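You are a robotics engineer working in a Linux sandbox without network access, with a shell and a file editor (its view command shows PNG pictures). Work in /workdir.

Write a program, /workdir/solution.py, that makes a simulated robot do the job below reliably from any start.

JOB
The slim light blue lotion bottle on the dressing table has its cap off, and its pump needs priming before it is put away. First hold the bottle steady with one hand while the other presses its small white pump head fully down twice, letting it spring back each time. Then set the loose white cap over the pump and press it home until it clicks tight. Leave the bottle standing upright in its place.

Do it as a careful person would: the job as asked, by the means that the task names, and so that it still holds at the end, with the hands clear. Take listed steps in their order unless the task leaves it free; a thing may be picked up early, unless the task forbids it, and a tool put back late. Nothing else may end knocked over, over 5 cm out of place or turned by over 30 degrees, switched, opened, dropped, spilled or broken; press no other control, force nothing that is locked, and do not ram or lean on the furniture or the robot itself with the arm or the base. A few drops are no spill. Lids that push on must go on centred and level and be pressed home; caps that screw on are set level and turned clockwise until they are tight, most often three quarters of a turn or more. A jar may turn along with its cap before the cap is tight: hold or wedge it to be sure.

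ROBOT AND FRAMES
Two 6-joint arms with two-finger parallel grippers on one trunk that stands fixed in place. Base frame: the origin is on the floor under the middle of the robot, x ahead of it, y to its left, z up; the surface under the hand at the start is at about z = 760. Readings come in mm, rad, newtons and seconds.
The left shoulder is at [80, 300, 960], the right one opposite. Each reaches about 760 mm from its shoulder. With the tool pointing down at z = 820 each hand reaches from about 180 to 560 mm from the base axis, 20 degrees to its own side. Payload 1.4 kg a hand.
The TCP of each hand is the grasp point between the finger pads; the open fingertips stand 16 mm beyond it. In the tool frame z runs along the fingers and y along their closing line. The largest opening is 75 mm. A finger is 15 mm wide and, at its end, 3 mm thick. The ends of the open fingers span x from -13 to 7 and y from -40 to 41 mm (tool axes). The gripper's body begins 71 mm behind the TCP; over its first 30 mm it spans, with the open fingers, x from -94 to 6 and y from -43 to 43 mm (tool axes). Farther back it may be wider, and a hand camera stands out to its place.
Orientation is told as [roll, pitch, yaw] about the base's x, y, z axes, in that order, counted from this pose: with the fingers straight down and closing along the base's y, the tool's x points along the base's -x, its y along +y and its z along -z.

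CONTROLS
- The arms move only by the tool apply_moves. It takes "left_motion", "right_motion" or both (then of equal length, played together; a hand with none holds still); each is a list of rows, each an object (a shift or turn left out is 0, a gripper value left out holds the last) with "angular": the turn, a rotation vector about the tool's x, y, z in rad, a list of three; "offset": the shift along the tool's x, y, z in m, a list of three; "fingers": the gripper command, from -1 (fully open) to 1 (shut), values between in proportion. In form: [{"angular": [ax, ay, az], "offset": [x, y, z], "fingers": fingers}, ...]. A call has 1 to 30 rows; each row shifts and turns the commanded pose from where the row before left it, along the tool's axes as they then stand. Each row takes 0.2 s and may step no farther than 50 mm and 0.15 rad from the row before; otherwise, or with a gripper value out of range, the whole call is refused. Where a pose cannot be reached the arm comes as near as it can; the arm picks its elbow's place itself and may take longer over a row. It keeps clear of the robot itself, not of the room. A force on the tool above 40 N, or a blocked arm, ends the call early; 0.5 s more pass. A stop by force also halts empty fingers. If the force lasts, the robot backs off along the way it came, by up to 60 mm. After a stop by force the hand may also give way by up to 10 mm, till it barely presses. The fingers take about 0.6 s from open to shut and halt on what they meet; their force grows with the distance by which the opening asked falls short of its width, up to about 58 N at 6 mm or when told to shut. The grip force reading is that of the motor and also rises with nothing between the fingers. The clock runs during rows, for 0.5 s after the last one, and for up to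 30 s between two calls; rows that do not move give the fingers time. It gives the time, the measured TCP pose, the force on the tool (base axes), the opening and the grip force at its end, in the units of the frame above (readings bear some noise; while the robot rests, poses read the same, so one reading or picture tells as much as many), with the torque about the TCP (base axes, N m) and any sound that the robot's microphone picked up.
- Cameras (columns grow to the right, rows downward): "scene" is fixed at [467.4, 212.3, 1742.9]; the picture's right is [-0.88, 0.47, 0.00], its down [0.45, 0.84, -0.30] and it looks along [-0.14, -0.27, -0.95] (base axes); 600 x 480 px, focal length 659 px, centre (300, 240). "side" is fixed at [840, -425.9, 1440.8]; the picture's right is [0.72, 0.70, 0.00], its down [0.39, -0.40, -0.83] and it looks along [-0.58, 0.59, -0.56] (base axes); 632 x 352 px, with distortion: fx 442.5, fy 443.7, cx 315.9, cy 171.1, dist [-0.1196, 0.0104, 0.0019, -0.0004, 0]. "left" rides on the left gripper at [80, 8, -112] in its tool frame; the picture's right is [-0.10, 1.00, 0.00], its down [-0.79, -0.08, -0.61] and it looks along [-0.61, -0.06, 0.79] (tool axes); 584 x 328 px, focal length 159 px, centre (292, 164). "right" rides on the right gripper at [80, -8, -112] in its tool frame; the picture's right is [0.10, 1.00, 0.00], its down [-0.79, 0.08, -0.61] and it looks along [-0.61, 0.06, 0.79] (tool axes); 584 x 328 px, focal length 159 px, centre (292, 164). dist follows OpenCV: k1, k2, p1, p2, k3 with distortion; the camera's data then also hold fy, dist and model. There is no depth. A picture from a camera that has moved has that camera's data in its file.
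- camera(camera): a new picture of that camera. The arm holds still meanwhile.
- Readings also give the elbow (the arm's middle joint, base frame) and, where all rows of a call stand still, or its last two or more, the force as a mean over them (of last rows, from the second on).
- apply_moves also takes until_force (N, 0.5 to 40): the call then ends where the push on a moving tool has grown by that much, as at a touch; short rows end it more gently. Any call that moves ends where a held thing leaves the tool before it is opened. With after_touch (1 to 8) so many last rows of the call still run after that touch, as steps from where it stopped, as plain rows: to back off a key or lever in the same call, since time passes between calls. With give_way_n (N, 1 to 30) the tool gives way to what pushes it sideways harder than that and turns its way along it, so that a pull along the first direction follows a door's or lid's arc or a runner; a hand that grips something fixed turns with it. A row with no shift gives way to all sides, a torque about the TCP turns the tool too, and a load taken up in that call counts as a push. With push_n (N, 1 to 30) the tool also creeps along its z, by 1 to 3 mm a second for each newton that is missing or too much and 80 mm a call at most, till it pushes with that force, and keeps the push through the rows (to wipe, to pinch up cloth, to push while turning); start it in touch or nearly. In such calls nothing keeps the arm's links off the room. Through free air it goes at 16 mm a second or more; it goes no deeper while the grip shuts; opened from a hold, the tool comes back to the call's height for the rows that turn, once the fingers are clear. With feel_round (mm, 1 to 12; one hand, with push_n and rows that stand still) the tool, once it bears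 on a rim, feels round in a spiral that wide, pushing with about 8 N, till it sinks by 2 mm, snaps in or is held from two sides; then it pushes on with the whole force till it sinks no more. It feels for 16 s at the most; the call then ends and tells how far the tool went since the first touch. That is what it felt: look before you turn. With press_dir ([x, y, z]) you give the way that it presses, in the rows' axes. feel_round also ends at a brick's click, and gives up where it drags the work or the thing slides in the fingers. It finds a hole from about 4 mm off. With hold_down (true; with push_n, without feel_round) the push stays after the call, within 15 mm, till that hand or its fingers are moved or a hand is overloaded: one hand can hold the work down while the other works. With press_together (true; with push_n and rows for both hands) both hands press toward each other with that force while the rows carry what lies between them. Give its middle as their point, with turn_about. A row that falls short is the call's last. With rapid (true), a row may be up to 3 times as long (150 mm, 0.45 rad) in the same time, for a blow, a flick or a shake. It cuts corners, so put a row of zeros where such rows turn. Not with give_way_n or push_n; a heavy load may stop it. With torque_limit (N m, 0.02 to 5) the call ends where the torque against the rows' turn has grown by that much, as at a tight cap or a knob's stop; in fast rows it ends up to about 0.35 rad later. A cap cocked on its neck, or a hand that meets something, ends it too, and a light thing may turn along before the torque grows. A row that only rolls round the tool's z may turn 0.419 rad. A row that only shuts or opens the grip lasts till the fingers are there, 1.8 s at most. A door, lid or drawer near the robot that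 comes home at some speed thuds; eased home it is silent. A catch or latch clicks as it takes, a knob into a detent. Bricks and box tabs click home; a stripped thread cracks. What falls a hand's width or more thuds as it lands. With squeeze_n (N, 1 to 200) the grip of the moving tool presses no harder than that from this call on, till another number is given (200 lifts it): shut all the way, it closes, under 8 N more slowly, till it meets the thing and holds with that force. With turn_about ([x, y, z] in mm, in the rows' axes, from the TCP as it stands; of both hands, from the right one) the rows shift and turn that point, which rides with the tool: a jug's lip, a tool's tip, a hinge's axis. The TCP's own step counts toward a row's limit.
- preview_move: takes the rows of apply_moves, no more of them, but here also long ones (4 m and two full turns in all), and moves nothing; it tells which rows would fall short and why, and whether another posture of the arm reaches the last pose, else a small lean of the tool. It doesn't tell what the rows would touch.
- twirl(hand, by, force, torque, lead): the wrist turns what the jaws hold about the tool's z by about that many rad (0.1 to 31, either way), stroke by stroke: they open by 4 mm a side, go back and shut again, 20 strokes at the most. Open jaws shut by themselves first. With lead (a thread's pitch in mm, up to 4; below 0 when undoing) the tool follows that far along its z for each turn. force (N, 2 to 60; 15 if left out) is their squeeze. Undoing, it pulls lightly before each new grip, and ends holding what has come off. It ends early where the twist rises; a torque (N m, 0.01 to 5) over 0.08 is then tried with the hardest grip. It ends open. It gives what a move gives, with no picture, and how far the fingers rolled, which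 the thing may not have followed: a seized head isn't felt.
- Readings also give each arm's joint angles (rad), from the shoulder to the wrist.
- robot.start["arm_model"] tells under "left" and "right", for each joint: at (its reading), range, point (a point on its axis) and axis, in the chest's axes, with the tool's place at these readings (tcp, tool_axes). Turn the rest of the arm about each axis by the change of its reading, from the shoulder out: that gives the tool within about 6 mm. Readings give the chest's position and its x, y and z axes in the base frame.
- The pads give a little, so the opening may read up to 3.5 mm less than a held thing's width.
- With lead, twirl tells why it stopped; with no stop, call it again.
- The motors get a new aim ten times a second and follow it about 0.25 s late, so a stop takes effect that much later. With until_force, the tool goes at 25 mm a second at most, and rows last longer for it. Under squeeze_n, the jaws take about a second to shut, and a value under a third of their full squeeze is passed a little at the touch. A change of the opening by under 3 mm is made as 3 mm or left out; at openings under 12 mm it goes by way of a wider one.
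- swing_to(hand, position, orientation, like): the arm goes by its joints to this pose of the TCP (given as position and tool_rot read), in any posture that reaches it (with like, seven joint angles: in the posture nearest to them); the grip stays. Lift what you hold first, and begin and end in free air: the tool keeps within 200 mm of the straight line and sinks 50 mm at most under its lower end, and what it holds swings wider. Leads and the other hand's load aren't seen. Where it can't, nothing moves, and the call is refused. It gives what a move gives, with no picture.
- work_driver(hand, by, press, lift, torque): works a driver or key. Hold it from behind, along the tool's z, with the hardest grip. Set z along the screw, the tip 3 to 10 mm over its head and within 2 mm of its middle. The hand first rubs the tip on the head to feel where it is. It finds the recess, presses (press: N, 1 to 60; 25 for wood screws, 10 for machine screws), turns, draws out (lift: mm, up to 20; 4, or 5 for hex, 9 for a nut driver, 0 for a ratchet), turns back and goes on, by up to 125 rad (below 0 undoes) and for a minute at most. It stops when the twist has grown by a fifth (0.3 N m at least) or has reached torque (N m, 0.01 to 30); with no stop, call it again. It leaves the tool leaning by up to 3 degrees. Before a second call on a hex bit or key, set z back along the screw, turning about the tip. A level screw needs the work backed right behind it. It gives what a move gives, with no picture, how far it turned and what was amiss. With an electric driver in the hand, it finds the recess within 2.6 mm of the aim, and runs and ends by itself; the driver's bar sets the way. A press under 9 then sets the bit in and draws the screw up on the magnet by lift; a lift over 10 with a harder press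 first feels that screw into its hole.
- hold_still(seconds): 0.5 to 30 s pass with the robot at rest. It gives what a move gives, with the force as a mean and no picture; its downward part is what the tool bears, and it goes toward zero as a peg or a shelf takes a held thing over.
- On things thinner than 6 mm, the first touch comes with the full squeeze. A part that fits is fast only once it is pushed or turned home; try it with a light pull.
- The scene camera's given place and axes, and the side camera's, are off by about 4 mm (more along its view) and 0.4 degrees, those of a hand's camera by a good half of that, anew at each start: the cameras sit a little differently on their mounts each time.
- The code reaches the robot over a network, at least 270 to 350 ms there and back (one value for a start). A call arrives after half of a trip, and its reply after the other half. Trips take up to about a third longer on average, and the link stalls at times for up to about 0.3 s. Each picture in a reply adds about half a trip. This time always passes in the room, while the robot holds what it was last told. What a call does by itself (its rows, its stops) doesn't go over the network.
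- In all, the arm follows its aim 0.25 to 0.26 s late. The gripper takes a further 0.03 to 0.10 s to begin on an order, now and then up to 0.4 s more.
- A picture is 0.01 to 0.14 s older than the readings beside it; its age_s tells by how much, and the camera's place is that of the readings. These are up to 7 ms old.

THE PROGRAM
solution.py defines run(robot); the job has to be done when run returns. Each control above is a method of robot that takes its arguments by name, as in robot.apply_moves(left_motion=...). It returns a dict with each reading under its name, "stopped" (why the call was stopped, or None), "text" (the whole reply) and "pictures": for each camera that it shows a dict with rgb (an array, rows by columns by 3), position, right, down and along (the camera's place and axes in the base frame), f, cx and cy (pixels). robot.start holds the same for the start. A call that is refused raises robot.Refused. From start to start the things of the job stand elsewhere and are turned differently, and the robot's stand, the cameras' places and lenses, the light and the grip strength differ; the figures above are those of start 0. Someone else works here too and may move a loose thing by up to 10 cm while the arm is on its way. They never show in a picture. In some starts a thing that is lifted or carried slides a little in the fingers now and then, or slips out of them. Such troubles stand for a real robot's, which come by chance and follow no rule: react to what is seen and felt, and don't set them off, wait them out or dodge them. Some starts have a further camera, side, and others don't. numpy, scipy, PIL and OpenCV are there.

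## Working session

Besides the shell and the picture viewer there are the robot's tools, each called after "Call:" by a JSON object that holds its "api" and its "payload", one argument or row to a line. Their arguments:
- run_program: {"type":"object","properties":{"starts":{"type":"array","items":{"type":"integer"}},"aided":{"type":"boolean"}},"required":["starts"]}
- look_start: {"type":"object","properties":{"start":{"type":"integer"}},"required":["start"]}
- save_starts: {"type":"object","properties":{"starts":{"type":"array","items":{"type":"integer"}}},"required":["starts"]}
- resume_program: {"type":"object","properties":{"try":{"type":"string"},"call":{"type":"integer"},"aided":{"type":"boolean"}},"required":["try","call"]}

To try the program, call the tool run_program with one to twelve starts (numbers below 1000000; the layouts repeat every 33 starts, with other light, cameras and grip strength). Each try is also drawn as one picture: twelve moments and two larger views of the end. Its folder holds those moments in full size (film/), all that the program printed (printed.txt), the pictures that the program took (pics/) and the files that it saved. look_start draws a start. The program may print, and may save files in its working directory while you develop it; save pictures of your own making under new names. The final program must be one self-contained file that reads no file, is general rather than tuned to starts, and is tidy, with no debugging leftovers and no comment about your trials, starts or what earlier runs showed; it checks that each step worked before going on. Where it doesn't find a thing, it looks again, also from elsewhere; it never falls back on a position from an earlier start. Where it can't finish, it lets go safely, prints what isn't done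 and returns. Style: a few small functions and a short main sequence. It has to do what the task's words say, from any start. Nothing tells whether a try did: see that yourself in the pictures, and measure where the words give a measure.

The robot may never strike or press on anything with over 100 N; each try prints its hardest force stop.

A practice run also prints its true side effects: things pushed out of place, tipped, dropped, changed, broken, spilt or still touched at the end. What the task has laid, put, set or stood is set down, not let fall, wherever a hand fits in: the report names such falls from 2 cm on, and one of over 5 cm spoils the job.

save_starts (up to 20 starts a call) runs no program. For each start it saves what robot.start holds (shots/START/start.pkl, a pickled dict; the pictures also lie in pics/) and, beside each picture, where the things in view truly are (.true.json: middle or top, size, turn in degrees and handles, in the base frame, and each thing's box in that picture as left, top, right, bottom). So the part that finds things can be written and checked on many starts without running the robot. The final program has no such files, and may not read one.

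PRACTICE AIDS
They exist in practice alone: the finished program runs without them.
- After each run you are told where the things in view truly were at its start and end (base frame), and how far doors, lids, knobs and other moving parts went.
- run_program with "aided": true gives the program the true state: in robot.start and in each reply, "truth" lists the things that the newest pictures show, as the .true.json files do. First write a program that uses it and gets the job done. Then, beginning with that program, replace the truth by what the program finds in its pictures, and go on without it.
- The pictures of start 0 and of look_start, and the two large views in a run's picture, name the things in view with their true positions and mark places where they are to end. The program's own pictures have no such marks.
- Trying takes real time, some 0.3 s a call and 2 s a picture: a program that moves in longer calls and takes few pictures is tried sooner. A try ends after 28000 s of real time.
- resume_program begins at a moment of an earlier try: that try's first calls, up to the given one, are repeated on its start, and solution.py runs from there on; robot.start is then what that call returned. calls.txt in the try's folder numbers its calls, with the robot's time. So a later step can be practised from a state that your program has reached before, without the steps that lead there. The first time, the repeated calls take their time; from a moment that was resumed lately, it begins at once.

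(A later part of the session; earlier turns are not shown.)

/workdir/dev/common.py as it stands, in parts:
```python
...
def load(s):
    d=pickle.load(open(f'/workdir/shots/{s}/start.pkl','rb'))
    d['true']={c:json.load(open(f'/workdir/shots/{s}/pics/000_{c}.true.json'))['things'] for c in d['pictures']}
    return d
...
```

Call:
{"api": "run_program", "payload": {
  "starts": [1,2,3],
  "aided": true
}}

```text
start 1: the program ran to its end; ended at 26 s after 18 calls; force stops 0; side effects: none; picture: runs/004_start1/film.png
truly, at the start (base frame, mm): face lotion bottle middle [449.0, 39.0, 818.0], turned 99.0 degrees; face lotion bottle pump middle [449.0, 39.0, 886.0], slid to -0.0 (shut 0.0, open 4.0); face lotion bottle cap middle [490.0, 100.0, 775.0], turned -90.0 degrees; expired clay mask jar lid middle [690.0, 240.0, 798.0], turned -90.0 degrees; honey cream jar lid middle [675.0, 415.0, 797.0], turned -75.0 degrees; expired clay mask jar middle [690.0, 240.0, 781.0], turned -90.0 degrees; honey cream jar middle [675.0, 415.0, 780.0], turned -75.0 degrees; aloe cream jar lid middle [710.0, 330.0, 803.0], turned -15.0 degrees; aloe cream jar middle [710.0, 330.0, 782.0], turned -15.0 degrees; lip balm stick cap middle [690.0, 160.0, 816.0], turned -90.0 degrees; lip balm stick middle [690.0, 160.0, 792.0], turned -90.0 degrees; shea butter jar lid middle [728.0, 389.0, 795.0], turned -16.0 degrees; shea butter jar middle [728.0, 389.0, 779.0], turned -16.0 degrees; give-away box middle [750.0, -270.0, 805.0], turned -92.0 degrees; enzyme mask jar lid middle [752.0, 294.0, 783.0], turned 5.0 degrees; lip balm stick cap middle [710.0, 110.0, 816.0], turned -70.0 degrees
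truly, at the end (base frame, mm): face lotion bottle middle [449.0, 39.0, 818.0], turned 99.0 degrees; face lotion bottle pump middle [449.0, 39.0, 886.0], slid to -0.0 (shut 0.0, open 4.0); face lotion bottle cap middle [490.0, 100.0, 775.0], turned -90.0 degrees; honey cream jar lid middle [675.0, 415.0, 797.0], turned -75.0 degrees; expired clay mask jar lid middle [690.0, 240.0, 798.0], turned -90.0 degrees; honey cream jar middle [675.0, 415.0, 780.0], turned -75.0 degrees; expired clay mask jar middle [690.0, 240.0, 781.0], turned -90.0 degrees; lip balm stick cap middle [690.0, 160.0, 816.0], turned -90.0 degrees; aloe cream jar lid middle [710.0, 330.0, 803.0], turned -15.0 degrees; aloe cream jar middle [710.0, 330.0, 782.0], turned -15.0 degrees; lip balm stick middle [690.0, 160.0, 792.0], turned -90.0 degrees; shea butter jar lid middle [728.0, 389.0, 795.0], turned -16.0 degrees
truly, parts that move: face lotion bottle pump slides from 0 (shut) to 4 (open) mm: -0 at the start, -0 to -0 on the way, -0 at the end
right t 1.6 cmd [ 337.4 -302.5  984.4] err [-0.7 -0.3 -3.7] rot [-0.   0.8 -0.1] F [0.5, 0.1, -1.6] w 75.0 0.1 None []
right t 4.4 cmd [381.1 -20.1 950. ] err [ 0.5 -1.2  3.3] rot [ 0.3  0.2 -0.3] F [-2.0, -2.6, 1.3] w 75.0 0.2 None []
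right t 6.3 cmd [381.1 -20.1 875. ] err [2.3 1.  4.7] rot [ 0.5 -0.3 -0.3] F [0.2, 0.6, 4.6] w 75.0 0.1 None []
right t 8.4 cmd [381.1 -20.1 950. ] err [-0.5 -1.4 -7.3] rot [-0.6  0.8 -0.1] F [-0.1, -1.8, -1.3] w 75.0 0.0 None []
right t 11.3 cmd [ 337.4 -302.5  984.4] err [-1.5  1.2  0.5] rot [ 0.5 -0.2 -0.4] F [-5.1, 0.4, -2.9] w 75.0 0.1 None []
left t 12.9 cmd [334.5 300.3 987.1] err [-0.2  0.9 -4.3] rot [-0.   0.6  0.2] F [3.5, 0.1, -0.1] w 75.0 0.0 None []
left t 15.6 cmd [374.3  89.1 950. ] err [ 0.9 -0.   2.3] rot [-0.5  0.2 -0. ] F [0.1, -0.1, 2.3] w 75.0 0.0 None []
left t 17.6 cmd [449.  39. 935.] err [-4.4  2.9 -0.9] rot [-0.   0.7 -0. ] F [-5.0, 3.9, -0.2] w 75.0 0.0 None []
left t 19.5 cmd [498.8   5.6 920. ] err [-2.3  0.4  2.9] rot [-0.5 -0.1 -0.1] F [-6.5, 4.9, -0.2] w 75.0 0.2 None []
left t 21.5 cmd [449.  39. 970.] err [ 2.6 -2.1  0.1] rot [-0.5 -0.2 -0.1] F [4.8, -3.4, -0.3] w 75.0 0.1 None []
left t 22.9 cmd [435.6 125.3 960. ] err [ 1.2 -2.8 -0.6] rot [ 0.  -0.4 -0.1] F [6.5, -2.4, 2.2] w 75.0 0.1 None []
left t 25.8 cmd [334.5 300.3 987.1] err [-1.2 -0.9  0.7] rot [-0.1 -0.2  0.2] F [-5.7, 0.3, -3.2] w 75.0 0.1 None []

start 2: the program ran to its end; ended at 33 s after 23 calls; force stops 0; side effects: none; picture: runs/004_start2/film.png
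truly, at the start (base frame, mm): face lotion bottle middle [369.0, -144.0, 818.0], turned 135.0 degrees; face lotion bottle pump middle [369.0, -144.0, 886.0], slid to -0.0 (shut 0.0, open 4.0); honey cream jar lid middle [625.0, 365.0, 797.0], turned -75.0 degrees; honey cream jar middle [625.0, 365.0, 780.0], turned -75.0 degrees; aloe cream jar lid middle [660.0, 280.0, 803.0], turned -15.0 degrees; face lotion bottle cap middle [440.0, 50.0, 775.0], turned -90.0 degrees; expired clay mask jar lid middle [640.0, 190.0, 798.0], turned -90.0 degrees; aloe cream jar middle [660.0, 280.0, 782.0], turned -15.0 degrees; expired clay mask jar middle [640.0, 190.0, 781.0], turned -90.0 degrees; shea butter jar lid middle [678.0, 339.0, 795.0], turned -16.0 degrees; shea butter jar middle [678.0, 339.0, 779.0], turned -16.0 degrees; sleep cream jar lid middle [660.0, 445.0, 797.0], turned -132.0 degrees; give-away box middle [700.0, -320.0, 805.0], turned -92.0 degrees; lip balm stick cap middle [640.0, 110.0, 816.0], turned -90.0 degrees; sleep cream jar middle [660.0, 445.0, 781.0], turned -132.0 degrees; lip balm stick middle [640.0, 110.0, 792.0], turned -90.0 degrees
truly, at the end (base frame, mm): face lotion bottle middle [369.0, -144.0, 818.0], turned 135.0 degrees; face lotion bottle pump middle [369.0, -144.0, 886.0], slid to -0.0 (shut 0.0, open 4.0); face lotion bottle cap middle [440.0, 50.0, 775.0], turned -90.0 degrees; honey cream jar lid middle [625.0, 365.0, 797.0], turned -75.0 degrees; honey cream jar middle [625.0, 365.0, 780.0], turned -75.0 degrees; aloe cream jar lid middle [660.0, 280.0, 803.0], turned -15.0 degrees; expired clay mask jar lid middle [640.0, 190.0, 798.0], turned -90.0 degrees; expired clay mask jar middle [640.0, 190.0, 781.0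], turned -90.0 degrees; aloe cream jar middle [660.0, 280.0, 782.0], turned -15.0 degrees; shea butter jar lid middle [678.0, 339.0, 795.0], turned -16.0 degrees; lip balm stick cap middle [640.0, 110.0, 816.0], turned -90.0 degrees; sleep cream jar lid middle [660.0, 445.0, 797.0], turned -132.0 degrees; shea butter jar middle [678.0, 339.0, 779.0], turned -16.0 degrees; lip balm stick middle [640.0, 110.0, 792.0], turned -90.0 degrees; sleep cream jar middle [660.0, 445.0, 781.0], turned -132.0 degrees; give-away box middle [700.0, -320.0, 805.0], turned -92.0 degrees
truly, parts that move: face lotion bottle pump slides from 0 (shut) to 4 (open) mm: -0 at the start, -0 to -0 on the way, -0 at the end
right t 1.5 cmd [ 337.6 -303.2  984.4] err [-0.8  0.2 -6.1] rot [ 0.   0.7 -0. ] F [-1.6, -0.2, -3.0] w 75.0 0.0 None []
right t 4.1 cmd [ 288.7 -184.6  950. ] err [0.5 0.5 0.6] rot [0.2 0.2 0.1] F [3.2, -0.3, 2.2] w 75.0 0.1 None []
right t 6.0 cmd [ 288.7 -184.6  875. ] err [ 0.6  1.4 22.7] rot [-2.2  4.6  0. ] F [2.0, -0.6, 2.1] w 75.0 0.1 None []
right t 7.9 cmd [ 288.7 -184.6  950. ] err [ 4.2  2.  18.8] rot [-2.3  4.2  0.1] F [-1.6, -1.4, -4.4] w 75.0 0.0 None []
right t 10.5 cmd [ 337.6 -303.2  984.4] err [ 7.7  5.5 21.9] rot [-2.3  4.3  0.5] F [-6.9, 0.6, -3.2] w 75.0 0.1 None []
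left t 12.2 cmd [335.2 302.6 986.8] err [ 0.5 -1.3 -4.8] rot [ 0.1  0.6 -0. ] F [-0.2, 1.0, -1.4] w 75.0 0.0 None []
left t 15.6 cmd [317.6 -70.1 950. ] err [0.1 2.2 3.2] rot [-0.4  0.2  0.4] F [-2.2, 5.5, 0.2] w 75.0 0.0 None []
left t 17.7 cmd [ 369. -144.  935.] err [-0.8  0.1  2.9] rot [-0.6 -0.1  0.1] F [-5.2, 7.3, -0.9] w 75.0 0.1 None []
left t 19.6 cmd [ 403.3 -193.2  920. ] err [-0.9  2.1  3.4] rot [-0.6 -0.2  0.2] F [-7.4, 9.6, -1.6] w 75.0 0.0 None []
left t 21.5 cmd [ 369. -144.  970.] err [ 1.4 -2.  -0.4] rot [-0.5 -0.2  0.1] F [4.4, -4.9, 0.7] w 75.0 0.1 None []
left t 23.9 cmd [389.9  83.  960. ] err [ 2.1 -3.1  1. ] rot [-0.1 -0.4 -0.2] F [3.6, -4.5, 1.3] w 75.0 0.0 None []
left t 26.2 cmd [398.2  77.5 840. ] err [-0.3 -0.1  4.7] rot [-0.3 -0.3 -0. ] F [-1.6, -1.5, 2.6] w 75.0 0.0 None []
left t 27.9 cmd [440.  50. 815.] err [-4.5  2.7  2.2] rot [ 0.2  0.4 -0. ] F [-4.8, 2.8, 2.0] w 75.0 0.0 None []
left t 30.5 cmd [389.9  83.  960. ] err [-0.7  2.4 -4.5] rot [ 0.2  0.4 -0. ] F [-1.5, 0.3, -3.9] w 75.0 0.1 None []
left t 32.9 cmd [335.2 302.6 986.8] err [ 0.8 -1.5  0.5] rot [-0.2 -0.3  0.2] F [-4.3, -1.2, -2.2] w 75.0 0.0 None []

start 3: the program ran to its end; ended at 33 s after 23 calls; force stops 0; side effects: none; picture: runs/004_start3/film.png
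truly, at the start (base frame, mm): face lotion bottle middle [432.0, -73.0, 818.0], turned 90.0 degrees; face lotion bottle pump middle [432.0, -73.0, 886.0], slid to -0.0 (shut 0.0, open 4.0); honey cream jar lid middle [625.0, 365.0, 797.0], turned -75.0 degrees; honey cream jar middle [625.0, 365.0, 780.0], turned -75.0 degrees; face lotion bottle cap middle [440.0, 50.0, 775.0], turned -90.0 degrees; aloe cream jar lid middle [660.0, 280.0, 803.0], turned -15.0 degrees; expired clay mask jar lid middle [640.0, 190.0, 798.0], turned -90.0 degrees; aloe cream jar middle [660.0, 280.0, 782.0], turned -15.0 degrees; expired clay mask jar middle [640.0, 190.0, 781.0], turned -90.0 degrees; shea butter jar lid middle [678.0, 339.0, 795.0], turned -16.0 degrees; shea butter jar middle [678.0, 339.0, 779.0], turned -16.0 degrees; sleep cream jar lid middle [660.0, 445.0, 797.0], turned -132.0 degrees; lip balm stick cap middle [640.0, 110.0, 816.0], turned -90.0 degrees; give-away box middle [700.0, -320.0, 805.0], turned -92.0 degrees; lip balm stick middle [640.0, 110.0, 792.0], turned -90.0 degrees; enzyme mask jar lid middle [702.0, 244.0, 783.0], turned 5.0 degrees
truly, at the end (base frame, mm): face lotion bottle middle [432.0, -73.0, 818.0], turned 90.0 degrees; face lotion bottle pump middle [432.0, -73.0, 886.0], slid to -0.0 (shut 0.0, open 4.0); face lotion bottle cap middle [440.0, 50.0, 775.0], turned -90.0 degrees; honey cream jar lid middle [625.0, 365.0, 797.0], turned -75.0 degrees; honey cream jar middle [625.0, 365.0, 780.0], turned -75.0 degrees; aloe cream jar lid middle [660.0, 280.0, 803.0], turned -15.0 degrees; expired clay mask jar lid middle [640.0, 190.0, 798.0], turned -90.0 degrees; expired clay mask jar middle [640.0, 190.0, 781.0], turned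 -90.0 degrees; aloe cream jar middle [660.0, 280.0, 782.0], turned -15.0 degrees; shea butter jar lid middle [678.0, 339.0, 795.0], turned -16.0 degrees; lip balm stick cap middle [640.0, 110.0, 816.0], turned -90.0 degrees; sleep cream jar lid middle [660.0, 445.0, 797.0], turned -132.0 degrees; shea butter jar middle [678.0, 339.0, 779.0], turned -16.0 degrees; lip balm stick middle [640.0, 110.0, 792.0], turned -90.0 degrees; sleep cream jar middle [660.0, 445.0, 781.0], turned -132.0 degrees; give-away box middle [700.0, -320.0, 805.0], turned -92.0 degrees
truly, parts that move: face lotion bottle pump slides from 0 (shut) to 4 (open) mm: -0 at the start, -0 to -0 on the way, -0 at the end
right t 1.5 cmd [ 338.9 -302.7  984.6] err [-2.6 -0.2 -5. ] rot [ 0.   1.1 -0.2] F [2.1, 0.2, -2.7] w 74.9 0.0 None []
right t 4.4 cmd [ 355.2 -119.9  950. ] err [ 2.6 -0.5 -0.9] rot [ 0.1  0.4 -0.4] F [0.1, 0.8, -0.7] w 74.9 0.1 None []
right t 6.3 cmd [ 355.2 -119.9  875. ] err [0.7 0.5 2.3] rot [-0.2 -0.2 -0.1] F [3.2, 1.9, -1.2] w 74.9 0.2 None []
right t 8.4 cmd [ 355.2 -119.9  950. ] err [-2.7 -1.2 -4.3] rot [-0.3  0.4 -0.1] F [1.1, 0.9, -4.0] w 74.9 0.0 None []
right t 11.0 cmd [ 338.9 -302.7  984.6] err [-1.4  2.2 -0.7] rot [ 0.1 -0.4  0.3] F [-6.1, 0.4, -3.8] w 74.9 0.1 None []
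left t 12.7 cmd [337.1 298.2 983.9] err [-1.5  0.  -4.6] rot [ 0.   0.9 -0. ] F [-0.8, -0.2, -2.5] w 74.9 0.0 None []
left t 15.7 cmd [368.4  -9.3 950. ] err [1.8 0.5 3. ] rot [-0.4 -0.2  0.5] F [-1.5, 2.9, 1.3] w 74.9 0.1 None []
left t 17.9 cmd [432. -73. 935.] err [-0.4  2.5  1.5] rot [-0.3 -0.1  0.3] F [-6.8, 6.2, -1.9] w 74.9 0.1 None []
left t 19.8 cmd [ 474.4 -115.5  920. ] err [0.3 1.9 4.6] rot [-0.5 -0.2  0.2] F [-6.8, 8.0, -0.6] w 74.9 0.2 None []
left t 21.8 cmd [432. -73. 970.] err [ 3.9 -1.8 -1.7] rot [-0.2 -0.1  0.4] F [4.7, -5.5, 1.2] w 74.9 0.1 None []
left t 23.9 cmd [389.9  83.  960. ] err [ 3.6 -2.6 -1.4] rot [-0.1 -0.1  0.1] F [2.7, -3.3, 0.5] w 74.9 0.1 None []
left t 26.2 cmd [398.2  77.5 840. ] err [ 2.  -0.7  4.1] rot [-0.1 -0.4  0.2] F [0.4, -1.2, 3.4] w 74.9 0.1 None []
left t 28.0 cmd [440.  50. 815.] err [-3.   1.7  2.3] rot [0.2 0.2 0.2] F [-5.5, 3.5, 1.6] w 74.9 0.0 None []
left t 30.5 cmd [389.9  83.  960. ] err [ 0.3  0.6 -8. ] rot [0.5 0.6 0.2] F [0.1, -0.7, -2.2] w 74.9 0.0 None []
left t 33.0 cmd [337.1 298.2 983.9] err [-0.4 -1.3 -1.6] rot [-0.3 -0.2  0.1] F [-2.5, -0.1, -2.4] w 74.9 0.1 None []
```

```bash
cd /workdir; ls runs/004_start3 runs/004_start3/pics | tr '\n' ' '; python3 - <<'E'
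import pickle,cv2,numpy as np
ims=[]
for s in (1,2,3):
    L=pickle.load(open(f'runs/004_start{s}/log.pkl','rb'))
    e=[x for x in L if x['tag']=='close'][0]
    ims.append(cv2.resize(e['pic']['rgb'][::-1,::-1][110:290,230:350],None,fx=5,fy=5,interpolation=cv2.INTER_CUBIC))
cv2.imwrite('/tmp/a.png',np.hstack(ims)[...,::-1])
E
```

```text
runs/004_start3: calls.txt film film.png log.pkl pics printed.txt solution.py  runs/004_start3/pics: 000_left.json 000_left.png 000_right.json 000_right.png 000_scene.json 000_scene.png 000_side.json 000_side.png 003_right.json 003_right.png 006_right.json 006_right.png 012_left.json 012_left.png 015_left.json 015_left.png 017_left.json 017_left.png 021_left.json 021_left.png 023_left.json 023_left.png 025_left.json 025_left.png 
```

View /tmp/a.png

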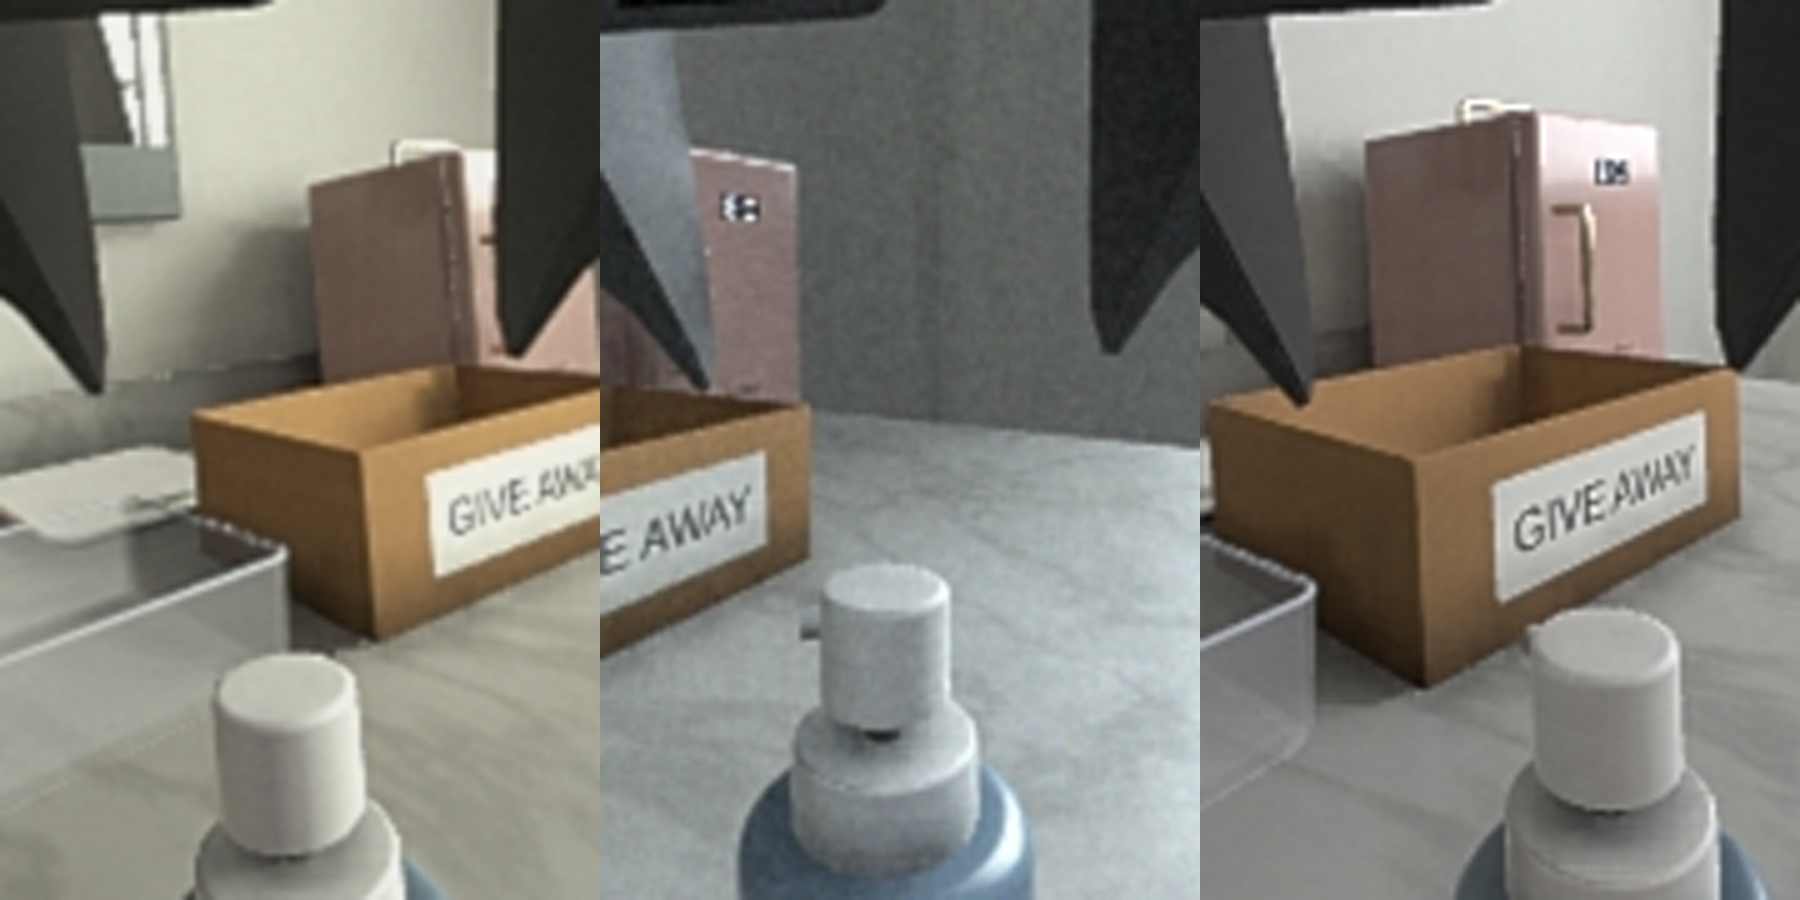

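```bash
cd /workdir; python3 - <<'E'
import pickle,cv2,numpy as np
rows=[]
for s in (1,2,3):
    L=pickle.load(open(f'runs/004_start{s}/log.pkl','rb'));ims=[]
    for e in L:
        if e['tag'] in('hold','over','cap','capnear') or (e['tag']=='far' and e['hand']=='left'):
            y0={'hold':170,'over':160,'far':150,'cap':140,'capnear':130}[e['tag']]
            ims.append(cv2.resize(e['pic']['rgb'][::-1,::-1][y0-30:y0+130,232:352],None,fx=3,fy=3,interpolation=cv2.INTER_CUBIC))
    while len(ims)<5: ims.append(0*ims[0])
    rows.append(np.hstack(ims))
cv2.imwrite('/tmp/a.png',np.vstack(rows)[...,::-1])
E
```

```text
(no output)
```

View /tmp/a.png

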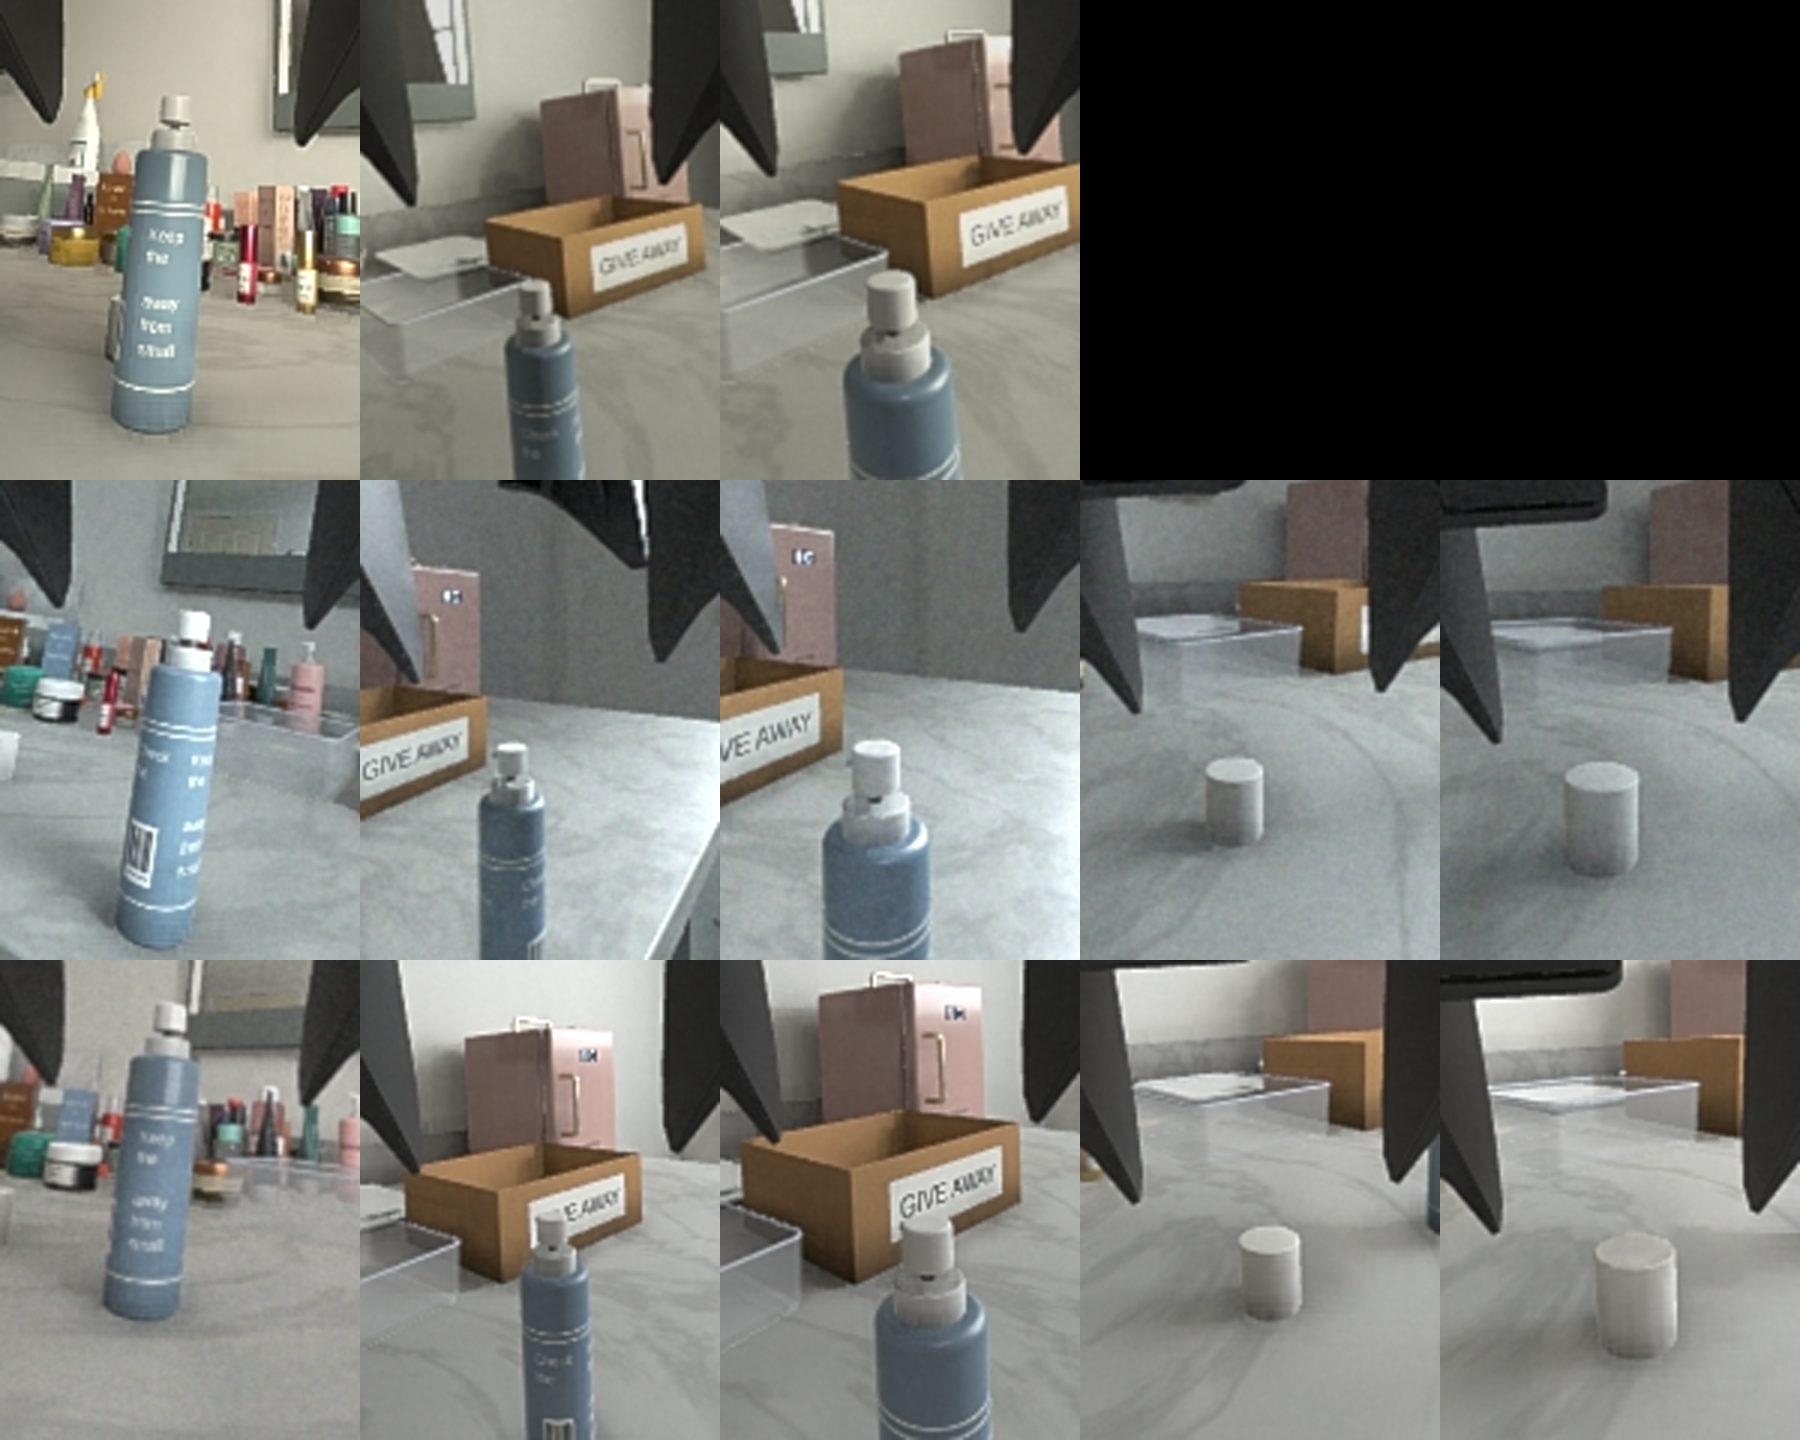

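```bash
cd /workdir; cat > dev/fit0.py <<'E'
import numpy as np, cv2
from scipy import ndimage
from scipy.spatial.transform import Rotation as Rot
UP=np.array([0.,0,1])
def unit(v): return v/np.linalg.norm(v,axis=-1,keepdims=True)
class View:
    def __init__(s,pic):
        s.eye=np.array(pic['position'],float);s.axes=np.array([pic['right'],pic['down'],pic['along']],float)
        s.f=pic['f'];s.c=np.array([pic['cx'],pic['cy']])-0.5
        s.rgb=pic['rgb'];lg=np.log(pic['rgb'].astype(np.float32)+15)
        s.light=lg.mean(2);b=lg[...,2]-lg[...,0];s.blue=b-np.median(b)
    def project(s,X):
        Y=(X-s.eye)@s.axes.T
        return Y[...,:2]/np.maximum(Y[...,2:],1)*s.f+s.c
def sample(im,uv,order=1):
    return ndimage.map_coordinates(im,[uv[...,1],uv[...,0]],order=order,mode='nearest')
def outline(shape,eye):
    """eye=(rho,h) in the thing's frame; returns points, outward directions, kinds"""
    rho,h=eye;P=[];N=[];K=[]
    for k,(kind,*a) in enumerate(shape['lines']):
        if kind=='side':
            r,z0,z1=a;z=np.linspace(z0,z1,int((z1-z0)/2)+1);c=r/rho
            for sg in(-1,1):
                n=np.array([c,sg*np.sqrt(1-c*c),0]);P.append(r*n+z[:,None]*UP);N.append(n+0*P[-1]);K+=[k]*len(z)
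        else:
            r,z,f=a;sg=-1 if kind=='foot' else 1
            far=kind in('top','foot') and sg*(h-z)>0
            ph=np.linspace(-1.25,1.25,int(r*1.2))+np.pi*far
            rad=np.c_[np.cos(ph),np.sin(ph),0*ph];X=(r-f)*rad+(z-sg*f)*UP
            n=unit(np.cross(X-[rho,0,h],np.cross(UP,rad)));n*=np.sign(n[:,2:]*sg)
            P.append(X+f*n);N.append(n);K+=[k]*len(ph)
    P=np.vstack(P);N=np.vstack(N);K=np.array(K)
    t=np.linspace(1,45,23)[:,None,None];Q=P+t*unit([rho,0,h]-P);rr=np.hypot(Q[...,0],Q[...,1])
    hid=np.zeros(len(P),bool)
    for r,z0,z1 in shape['solids']: hid|=((rr<r)&(Q[...,2]>z0)&(Q[...,2]<z1)).any(0)
    return P,N,K,~hid
def frame(v,foot,axis):
    d=v.eye-foot;h=d@axis;e=d-h*axis;rho=np.linalg.norm(e);e=e/rho
    return np.array([e,np.cross(axis,e),axis]),(rho,h)
def place(v,shape,foot,axis):
    F,eye=frame(v,foot,axis);P,N,K,vis=outline(shape,eye);X=foot+P@F
    uv=v.project(X)
    m=N@F@v.axes.T  # normal of the tangent plane, which holds the eye
    return X,uv,unit(m[:,:2]),K,vis
def measure(v,shape,uv,n,K,w):
    t=np.arange(-w-1,w+1.01,0.25);tang=n[:,::-1]*[1,-1]
    pts=uv[:,None,None]+t[None,:,None,None]*n[:,None,None]+np.array([-1,0,1])[None,None,:,None]*tang[:,None,None]
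    L=sample(v.light,pts).mean(2);B=sample(v.blue,pts).mean(2)
    g=lambda A,o:ndimage.gaussian_filter1d(A,2.4,axis=1,order=o,mode='nearest')*4**o
    S=np.hypot(g(L,1),1.5*g(B,1))
    ring=np.array([shape['lines'][k][0]=='ring' for k in K])
    S[ring]=np.maximum(-g(L,2)[ring],0)
    pk=(S[:,1:-1]>=S[:,:-2])&(S[:,1:-1]>S[:,2:])&(abs(t[1:-1])<=w)
    i=(pk*np.sqrt(S[:,1:-1])*np.exp(-.5*(t[1:-1]/w)**2)).argmax(1)+1;j=np.arange(len(i))
    a,b,c=S[j,i-1],S[j,i],S[j,i+1]
    off=t[i]+0.125*(a-c)/np.minimum(a-2*b+c,-1e-9)
    return off,np.where(pk[j,i-1],b/(b+0.03),0)
def refine(v,shape,foot,axis,sig_tilt=0.06,ws=(4,3,2,1.5,1.5,1.2)):
    H,W=v.light.shape;axis0=axis.copy();mid=shape['mid']
    for w in ws:
        X,uv,n,K,vis=place(v,shape,foot,axis)
        off,wt=measure(v,shape,uv,n,K,w)
        wt=wt*vis*(uv>3).all(1)*(uv<[W-4,H-4]).all(1)
        F=frame(v,foot,axis)[0];c=foot+mid*axis
        moves=[np.tile(e,(len(X),1)) for e in np.eye(3)]+[np.cross(e,X-c) for e in F[:2]]
        J=np.stack([((v.project(X+1e-3*m)-uv)*n).sum(1)*1e3 for m in moves],1)
        pr=np.r_[np.zeros(3),F[:2]@np.cross(axis,axis0)];L=np.diag(np.r_[[1/30]*3,[1/sig_tilt]*2])**2
        x=np.zeros(5);sc=max(0.3,w/4)
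        for _ in range(8):
            q=wt/(1+((off-J@x)/sc)**2)/0.6**2
            A=J.T@(q[:,None]*J)+L;x=np.linalg.solve(A,J.T@(q*off)+L@pr)
        axis=Rot.from_rotvec(x[3:]@F[:2]).apply(axis);foot=c+x[:3]-mid*axis
    return foot,axis,dict(res=off-J@x,wt=wt,K=K,uv=uv,n=n,off=off,cov=np.linalg.inv(A),X=X,J=J)
def coarse_bottle(v,foot,rng=60):
    im=cv2.GaussianBlur(np.clip(v.blue,0,0.25),(0,0),1)
    e=unit((v.eye-foot)*[1,1,0]);l=np.cross(UP,e)
    z=np.linspace(8,98,7)
    pts=[(y,zz,1/21) for zz in z for y in(-12,0,12)]+[(y,zz,-1/20) for zz in z for y in(-22,22)]
    best=(-9,)
    for roll in np.radians([-7,-3.5,0,3.5,7]):
        ax=UP*np.cos(roll)+l*np.sin(roll)
        Q=np.array([y*l+zz*ax for y,zz,_ in pts]+[17*e+3*ax+y*l for y in(-6,6)]+[15*e+100*ax]+[19*e-5*ax+y*l for y in(-6,0,6)]+[y*l+zz*ax+8*e for y,zz in((0,111),(0,116),(0,124))])
        w=np.array([p[2] for p in pts]+[.05]*3+[-1/15]*6)
        G=np.array([foot+a*e+b*l+c*UP for a in np.arange(-rng,rng+1,6) for b in np.arange(-rng,rng+1,3) for c in np.arange(-36,37,4)])
        s=sample(im,v.project(G[:,None]+Q),0)@w;i=s.argmax()
        if s[i]>best[0]: best=(s[i],G[i],ax)
    return best
def draw(v,info,sc=6,pad=12):
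    uv=info['uv'][info['wt']>0];lo=np.maximum(uv.min(0).astype(int)-pad,0);hi=uv.max(0).astype(int)+pad
    im=cv2.resize(v.rgb[lo[1]:hi[1],lo[0]:hi[0]],None,fx=sc,fy=sc,interpolation=cv2.INTER_CUBIC)
    for p,n,o,w in zip(info['uv'],info['n'],info['off'],info['wt']):
        if w>0:
            cv2.circle(im,tuple(((p-lo+.5)*sc).astype(int)),1,(255,0,0),-1)
            cv2.circle(im,tuple(((p+n*o-lo+.5)*sc).astype(int)),1,(0,255,0),-1)
    return im[::-1,::-1]
def sheet(ims,f,cols=8):
    H=max(i.shape[0] for i in ims);W=max(i.shape[1] for i in ims)
    M=np.zeros((H*((len(ims)+cols-1)//cols),W*cols,3),np.uint8)
    for k,i in enumerate(ims): M[k//cols*H:k//cols*H+i.shape[0],k%cols*W:k%cols*W+i.shape[1]]=i
    cv2.imwrite(f,M[...,::-1])
E
cat > dev/t1.py <<'E'
from fit0 import *
import pickle
np.set_printoptions(precision=2,suppress=True,linewidth=200)
B=dict(mid=60,lines=[('side',17,4,100),('foot',17,0,2),('top',17,106,4),('side',10.5,108,114),('side',6.8,121,131),('top',6.8,133,1)],solids=[(16,0,104),(11,104,117),(7.3,117,132)])
B['solids']=[(16,0.5,104),(10,104,116),(6.3,117,132)]
ims=[];out=[]
for s in(1,2,3):
    for e in pickle.load(open(f'../runs/004_start{s}/log.pkl','rb')):
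        if e['tag'] in('far','hold','over','close'):
            v=View(e['pic']);sc,f,a=coarse_bottle(v,e['b'],36)
            f2,a2,info=refine(v,B,f,a)
            print(s,e['hand'],e['tag'],round(sc,2),f-e['b'],f2-e['b'],np.degrees(a2[:2]),np.sqrt(np.diag(info['cov']))*[1,1,1,57,57])
            out.append((e['pic'],f2,a2,e['tag']))
            if e['tag']!='far':ims.append(draw(v,info,5))
sheet(ims,'/tmp/a.png',5);pickle.dump(out,open('/tmp/fits.pkl','wb'))
# unwrap
U=[]
for pic,f,a,tag in out:
    if tag=='far':continue
    v=View(pic);F,_=frame(v,f,a);ph=np.linspace(-1.2,1.2,100);z=np.arange(110,-5,-.2)
    P=np.stack([17*np.cos(ph)[None]+0*z[:,None],17*np.sin(ph)[None]+0*z[:,None],z[:,None]+0*ph],-1)
    L=sample(v.light,v.project(f+P@F));p=np.median(L,1);d=-ndimage.gaussian_filter1d(p,3,order=2)
    print(tag,[round(z[i],1) for i in range(1,len(z)-1) if d[i]>d[i-1] and d[i]>d[i+1] and d[i]>0.3*d.max()])
E
cd dev; python3 t1.py
```

```text
1 right far 0.24 [11.07 14.51 -4.  ] [3.72 7.7  3.44] [-0.21  0.1 ] [1.08 1.04 0.76 0.17 1.06]
1 right hold 0.25 [4.38 4.1  8.  ] [0.17 4.46 5.57] [-0.12  0.63] [0.46 0.44 0.17 0.19 1.19]
1 left far 0.2 [  6.61  -1.15 -16.  ] [ -2.06   2.96 -12.25] [ 3.62 -1.64] [1.21 0.85 0.84 0.19 1.1 ]
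1 left over 0.2 [-1.11  8.41 -8.  ] [ 2.75  3.53 -7.68] [1.24 0.24] [0.61 0.42 0.62 0.19 1.51]
1 left close 0.21 [ 7.7   9.21 -8.  ] [15.88 13.92 -6.  ] [-6.8  -5.09] [1.7  1.35 0.81 0.59 2.25]
2 right far 0.22 [ 7.62 11.04 -4.  ] [ 1.65  6.04 -2.01] [ 2.69 -1.88] [1.26 0.69 0.77 0.18 1.06]
2 right hold 0.24 [-1.43  2.64  4.  ] [ 0.64  5.83 -0.33] [ 2.41 -2.88] [0.87 0.47 0.32 0.17 1.67]
2 left far 0.2 [26.68  2.9  -8.  ] [ 28.65   1.02 -14.7 ] [-0.17 -5.98] [1.01 1.29 0.88 0.2  1.31]
2 left over 0.18 [21.62 -0.68 -4.  ] [23.95 -1.2  -2.51] [-3.17 -1.88] [0.46 0.61 0.62 0.18 1.53]
2 left close 0.19 [18.98 -2.96 -4.  ] [23.3  -4.81 -8.37] [-3.07 -3.05] [0.64 1.17 0.58 0.36 1.7 ]
3 right far 0.25 [15.03 20.76 16.  ] [ 8.87 18.61 21.35] [-1.   -0.83] [1.31 0.94 0.61 0.22 1.29]
3 right hold 0.24 [-6.58 10.03 28.  ] [-2.69 11.46 26.66] [-2.88 -1.69] [0.44 0.34 0.18 0.2  1.15]
3 left far 0.18 [ 12.16 -13.27  -8.  ] [  9.76 -10.32  -7.68] [ 1.21 -3.64] [1.19 1.27 0.9  0.19 1.32]
3 left over 0.18 [2.27 1.96 0.  ] [ 9.5  -7.32 -0.96] [-2.36 -0.05] [0.49 0.55 0.63 0.18 1.46]
3 left close 0.18 [ 8.41 -1.11 -8.  ] [ 7.02  0.39 -6.78] [-2.74 -1.58] [0.92 0.9  0.62 0.57 1.26]
hold [np.float64(106.4), np.float64(82.8), np.float64(79.2), np.float64(14.8), np.float64(-0.2)]
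over [np.float64(106.2), np.float64(82.4), np.float64(78.6)]
close [np.float64(109.2), np.float64(105.8), np.float64(102.6), np.float64(97.2), np.float64(92.0), np.float64(86.6), np.float64(83.4), np.float64(78.6), np.float64(75.6), np.float64(73.4), np.float64(70.4), np.float64(67.2), np.float64(65.4), np.float64(63.4), np.float64(61.2), np.float64(59.0), np.float64(56.6), np.float64(54.2), np.float64(51.4), np.float64(49.6), np.float64(48.2), np.float64(44.6), np.float64(42.2), np.float64(39.0), np.float64(37.6), np.float64(35.0), np.float64(30.6), np.float64(28.2), np.float64(26.2), np.float64(24.0), np.float64(22.0), np.float64(20.0), np.float64(17.6), np.float64(15.8), np.float64(12.8), np.float64(9.2), np.float64(7.2), np.float64(4.8), np.float64(2.6), np.float64(1.2), np.float64(-3.0)]
hold [np.float64(82.8), np.float64(79.4), np.float64(14.6)]
over [np.float64(81.0), np.float64(77.0)]
close []
hold [np.float64(106.4), np.float64(82.8), np.float64(79.2), np.float64(14.8), np.float64(-0.2)]
over [np.float64(80.6), np.float64(76.8)]
close [np.float64(108.4), np.float64(105.4), np.float64(103.8), np.float64(101.8), np.float64(88.2), np.float64(80.8), np.float64(78.4), np.float64(69.2), np.float64(60.4), np.float64(48.6), np.float64(42.2), np.float64(31.2), np.float64(24.4), np.float64(16.4), np.float64(3.8), np.float64(-1.6)]
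```

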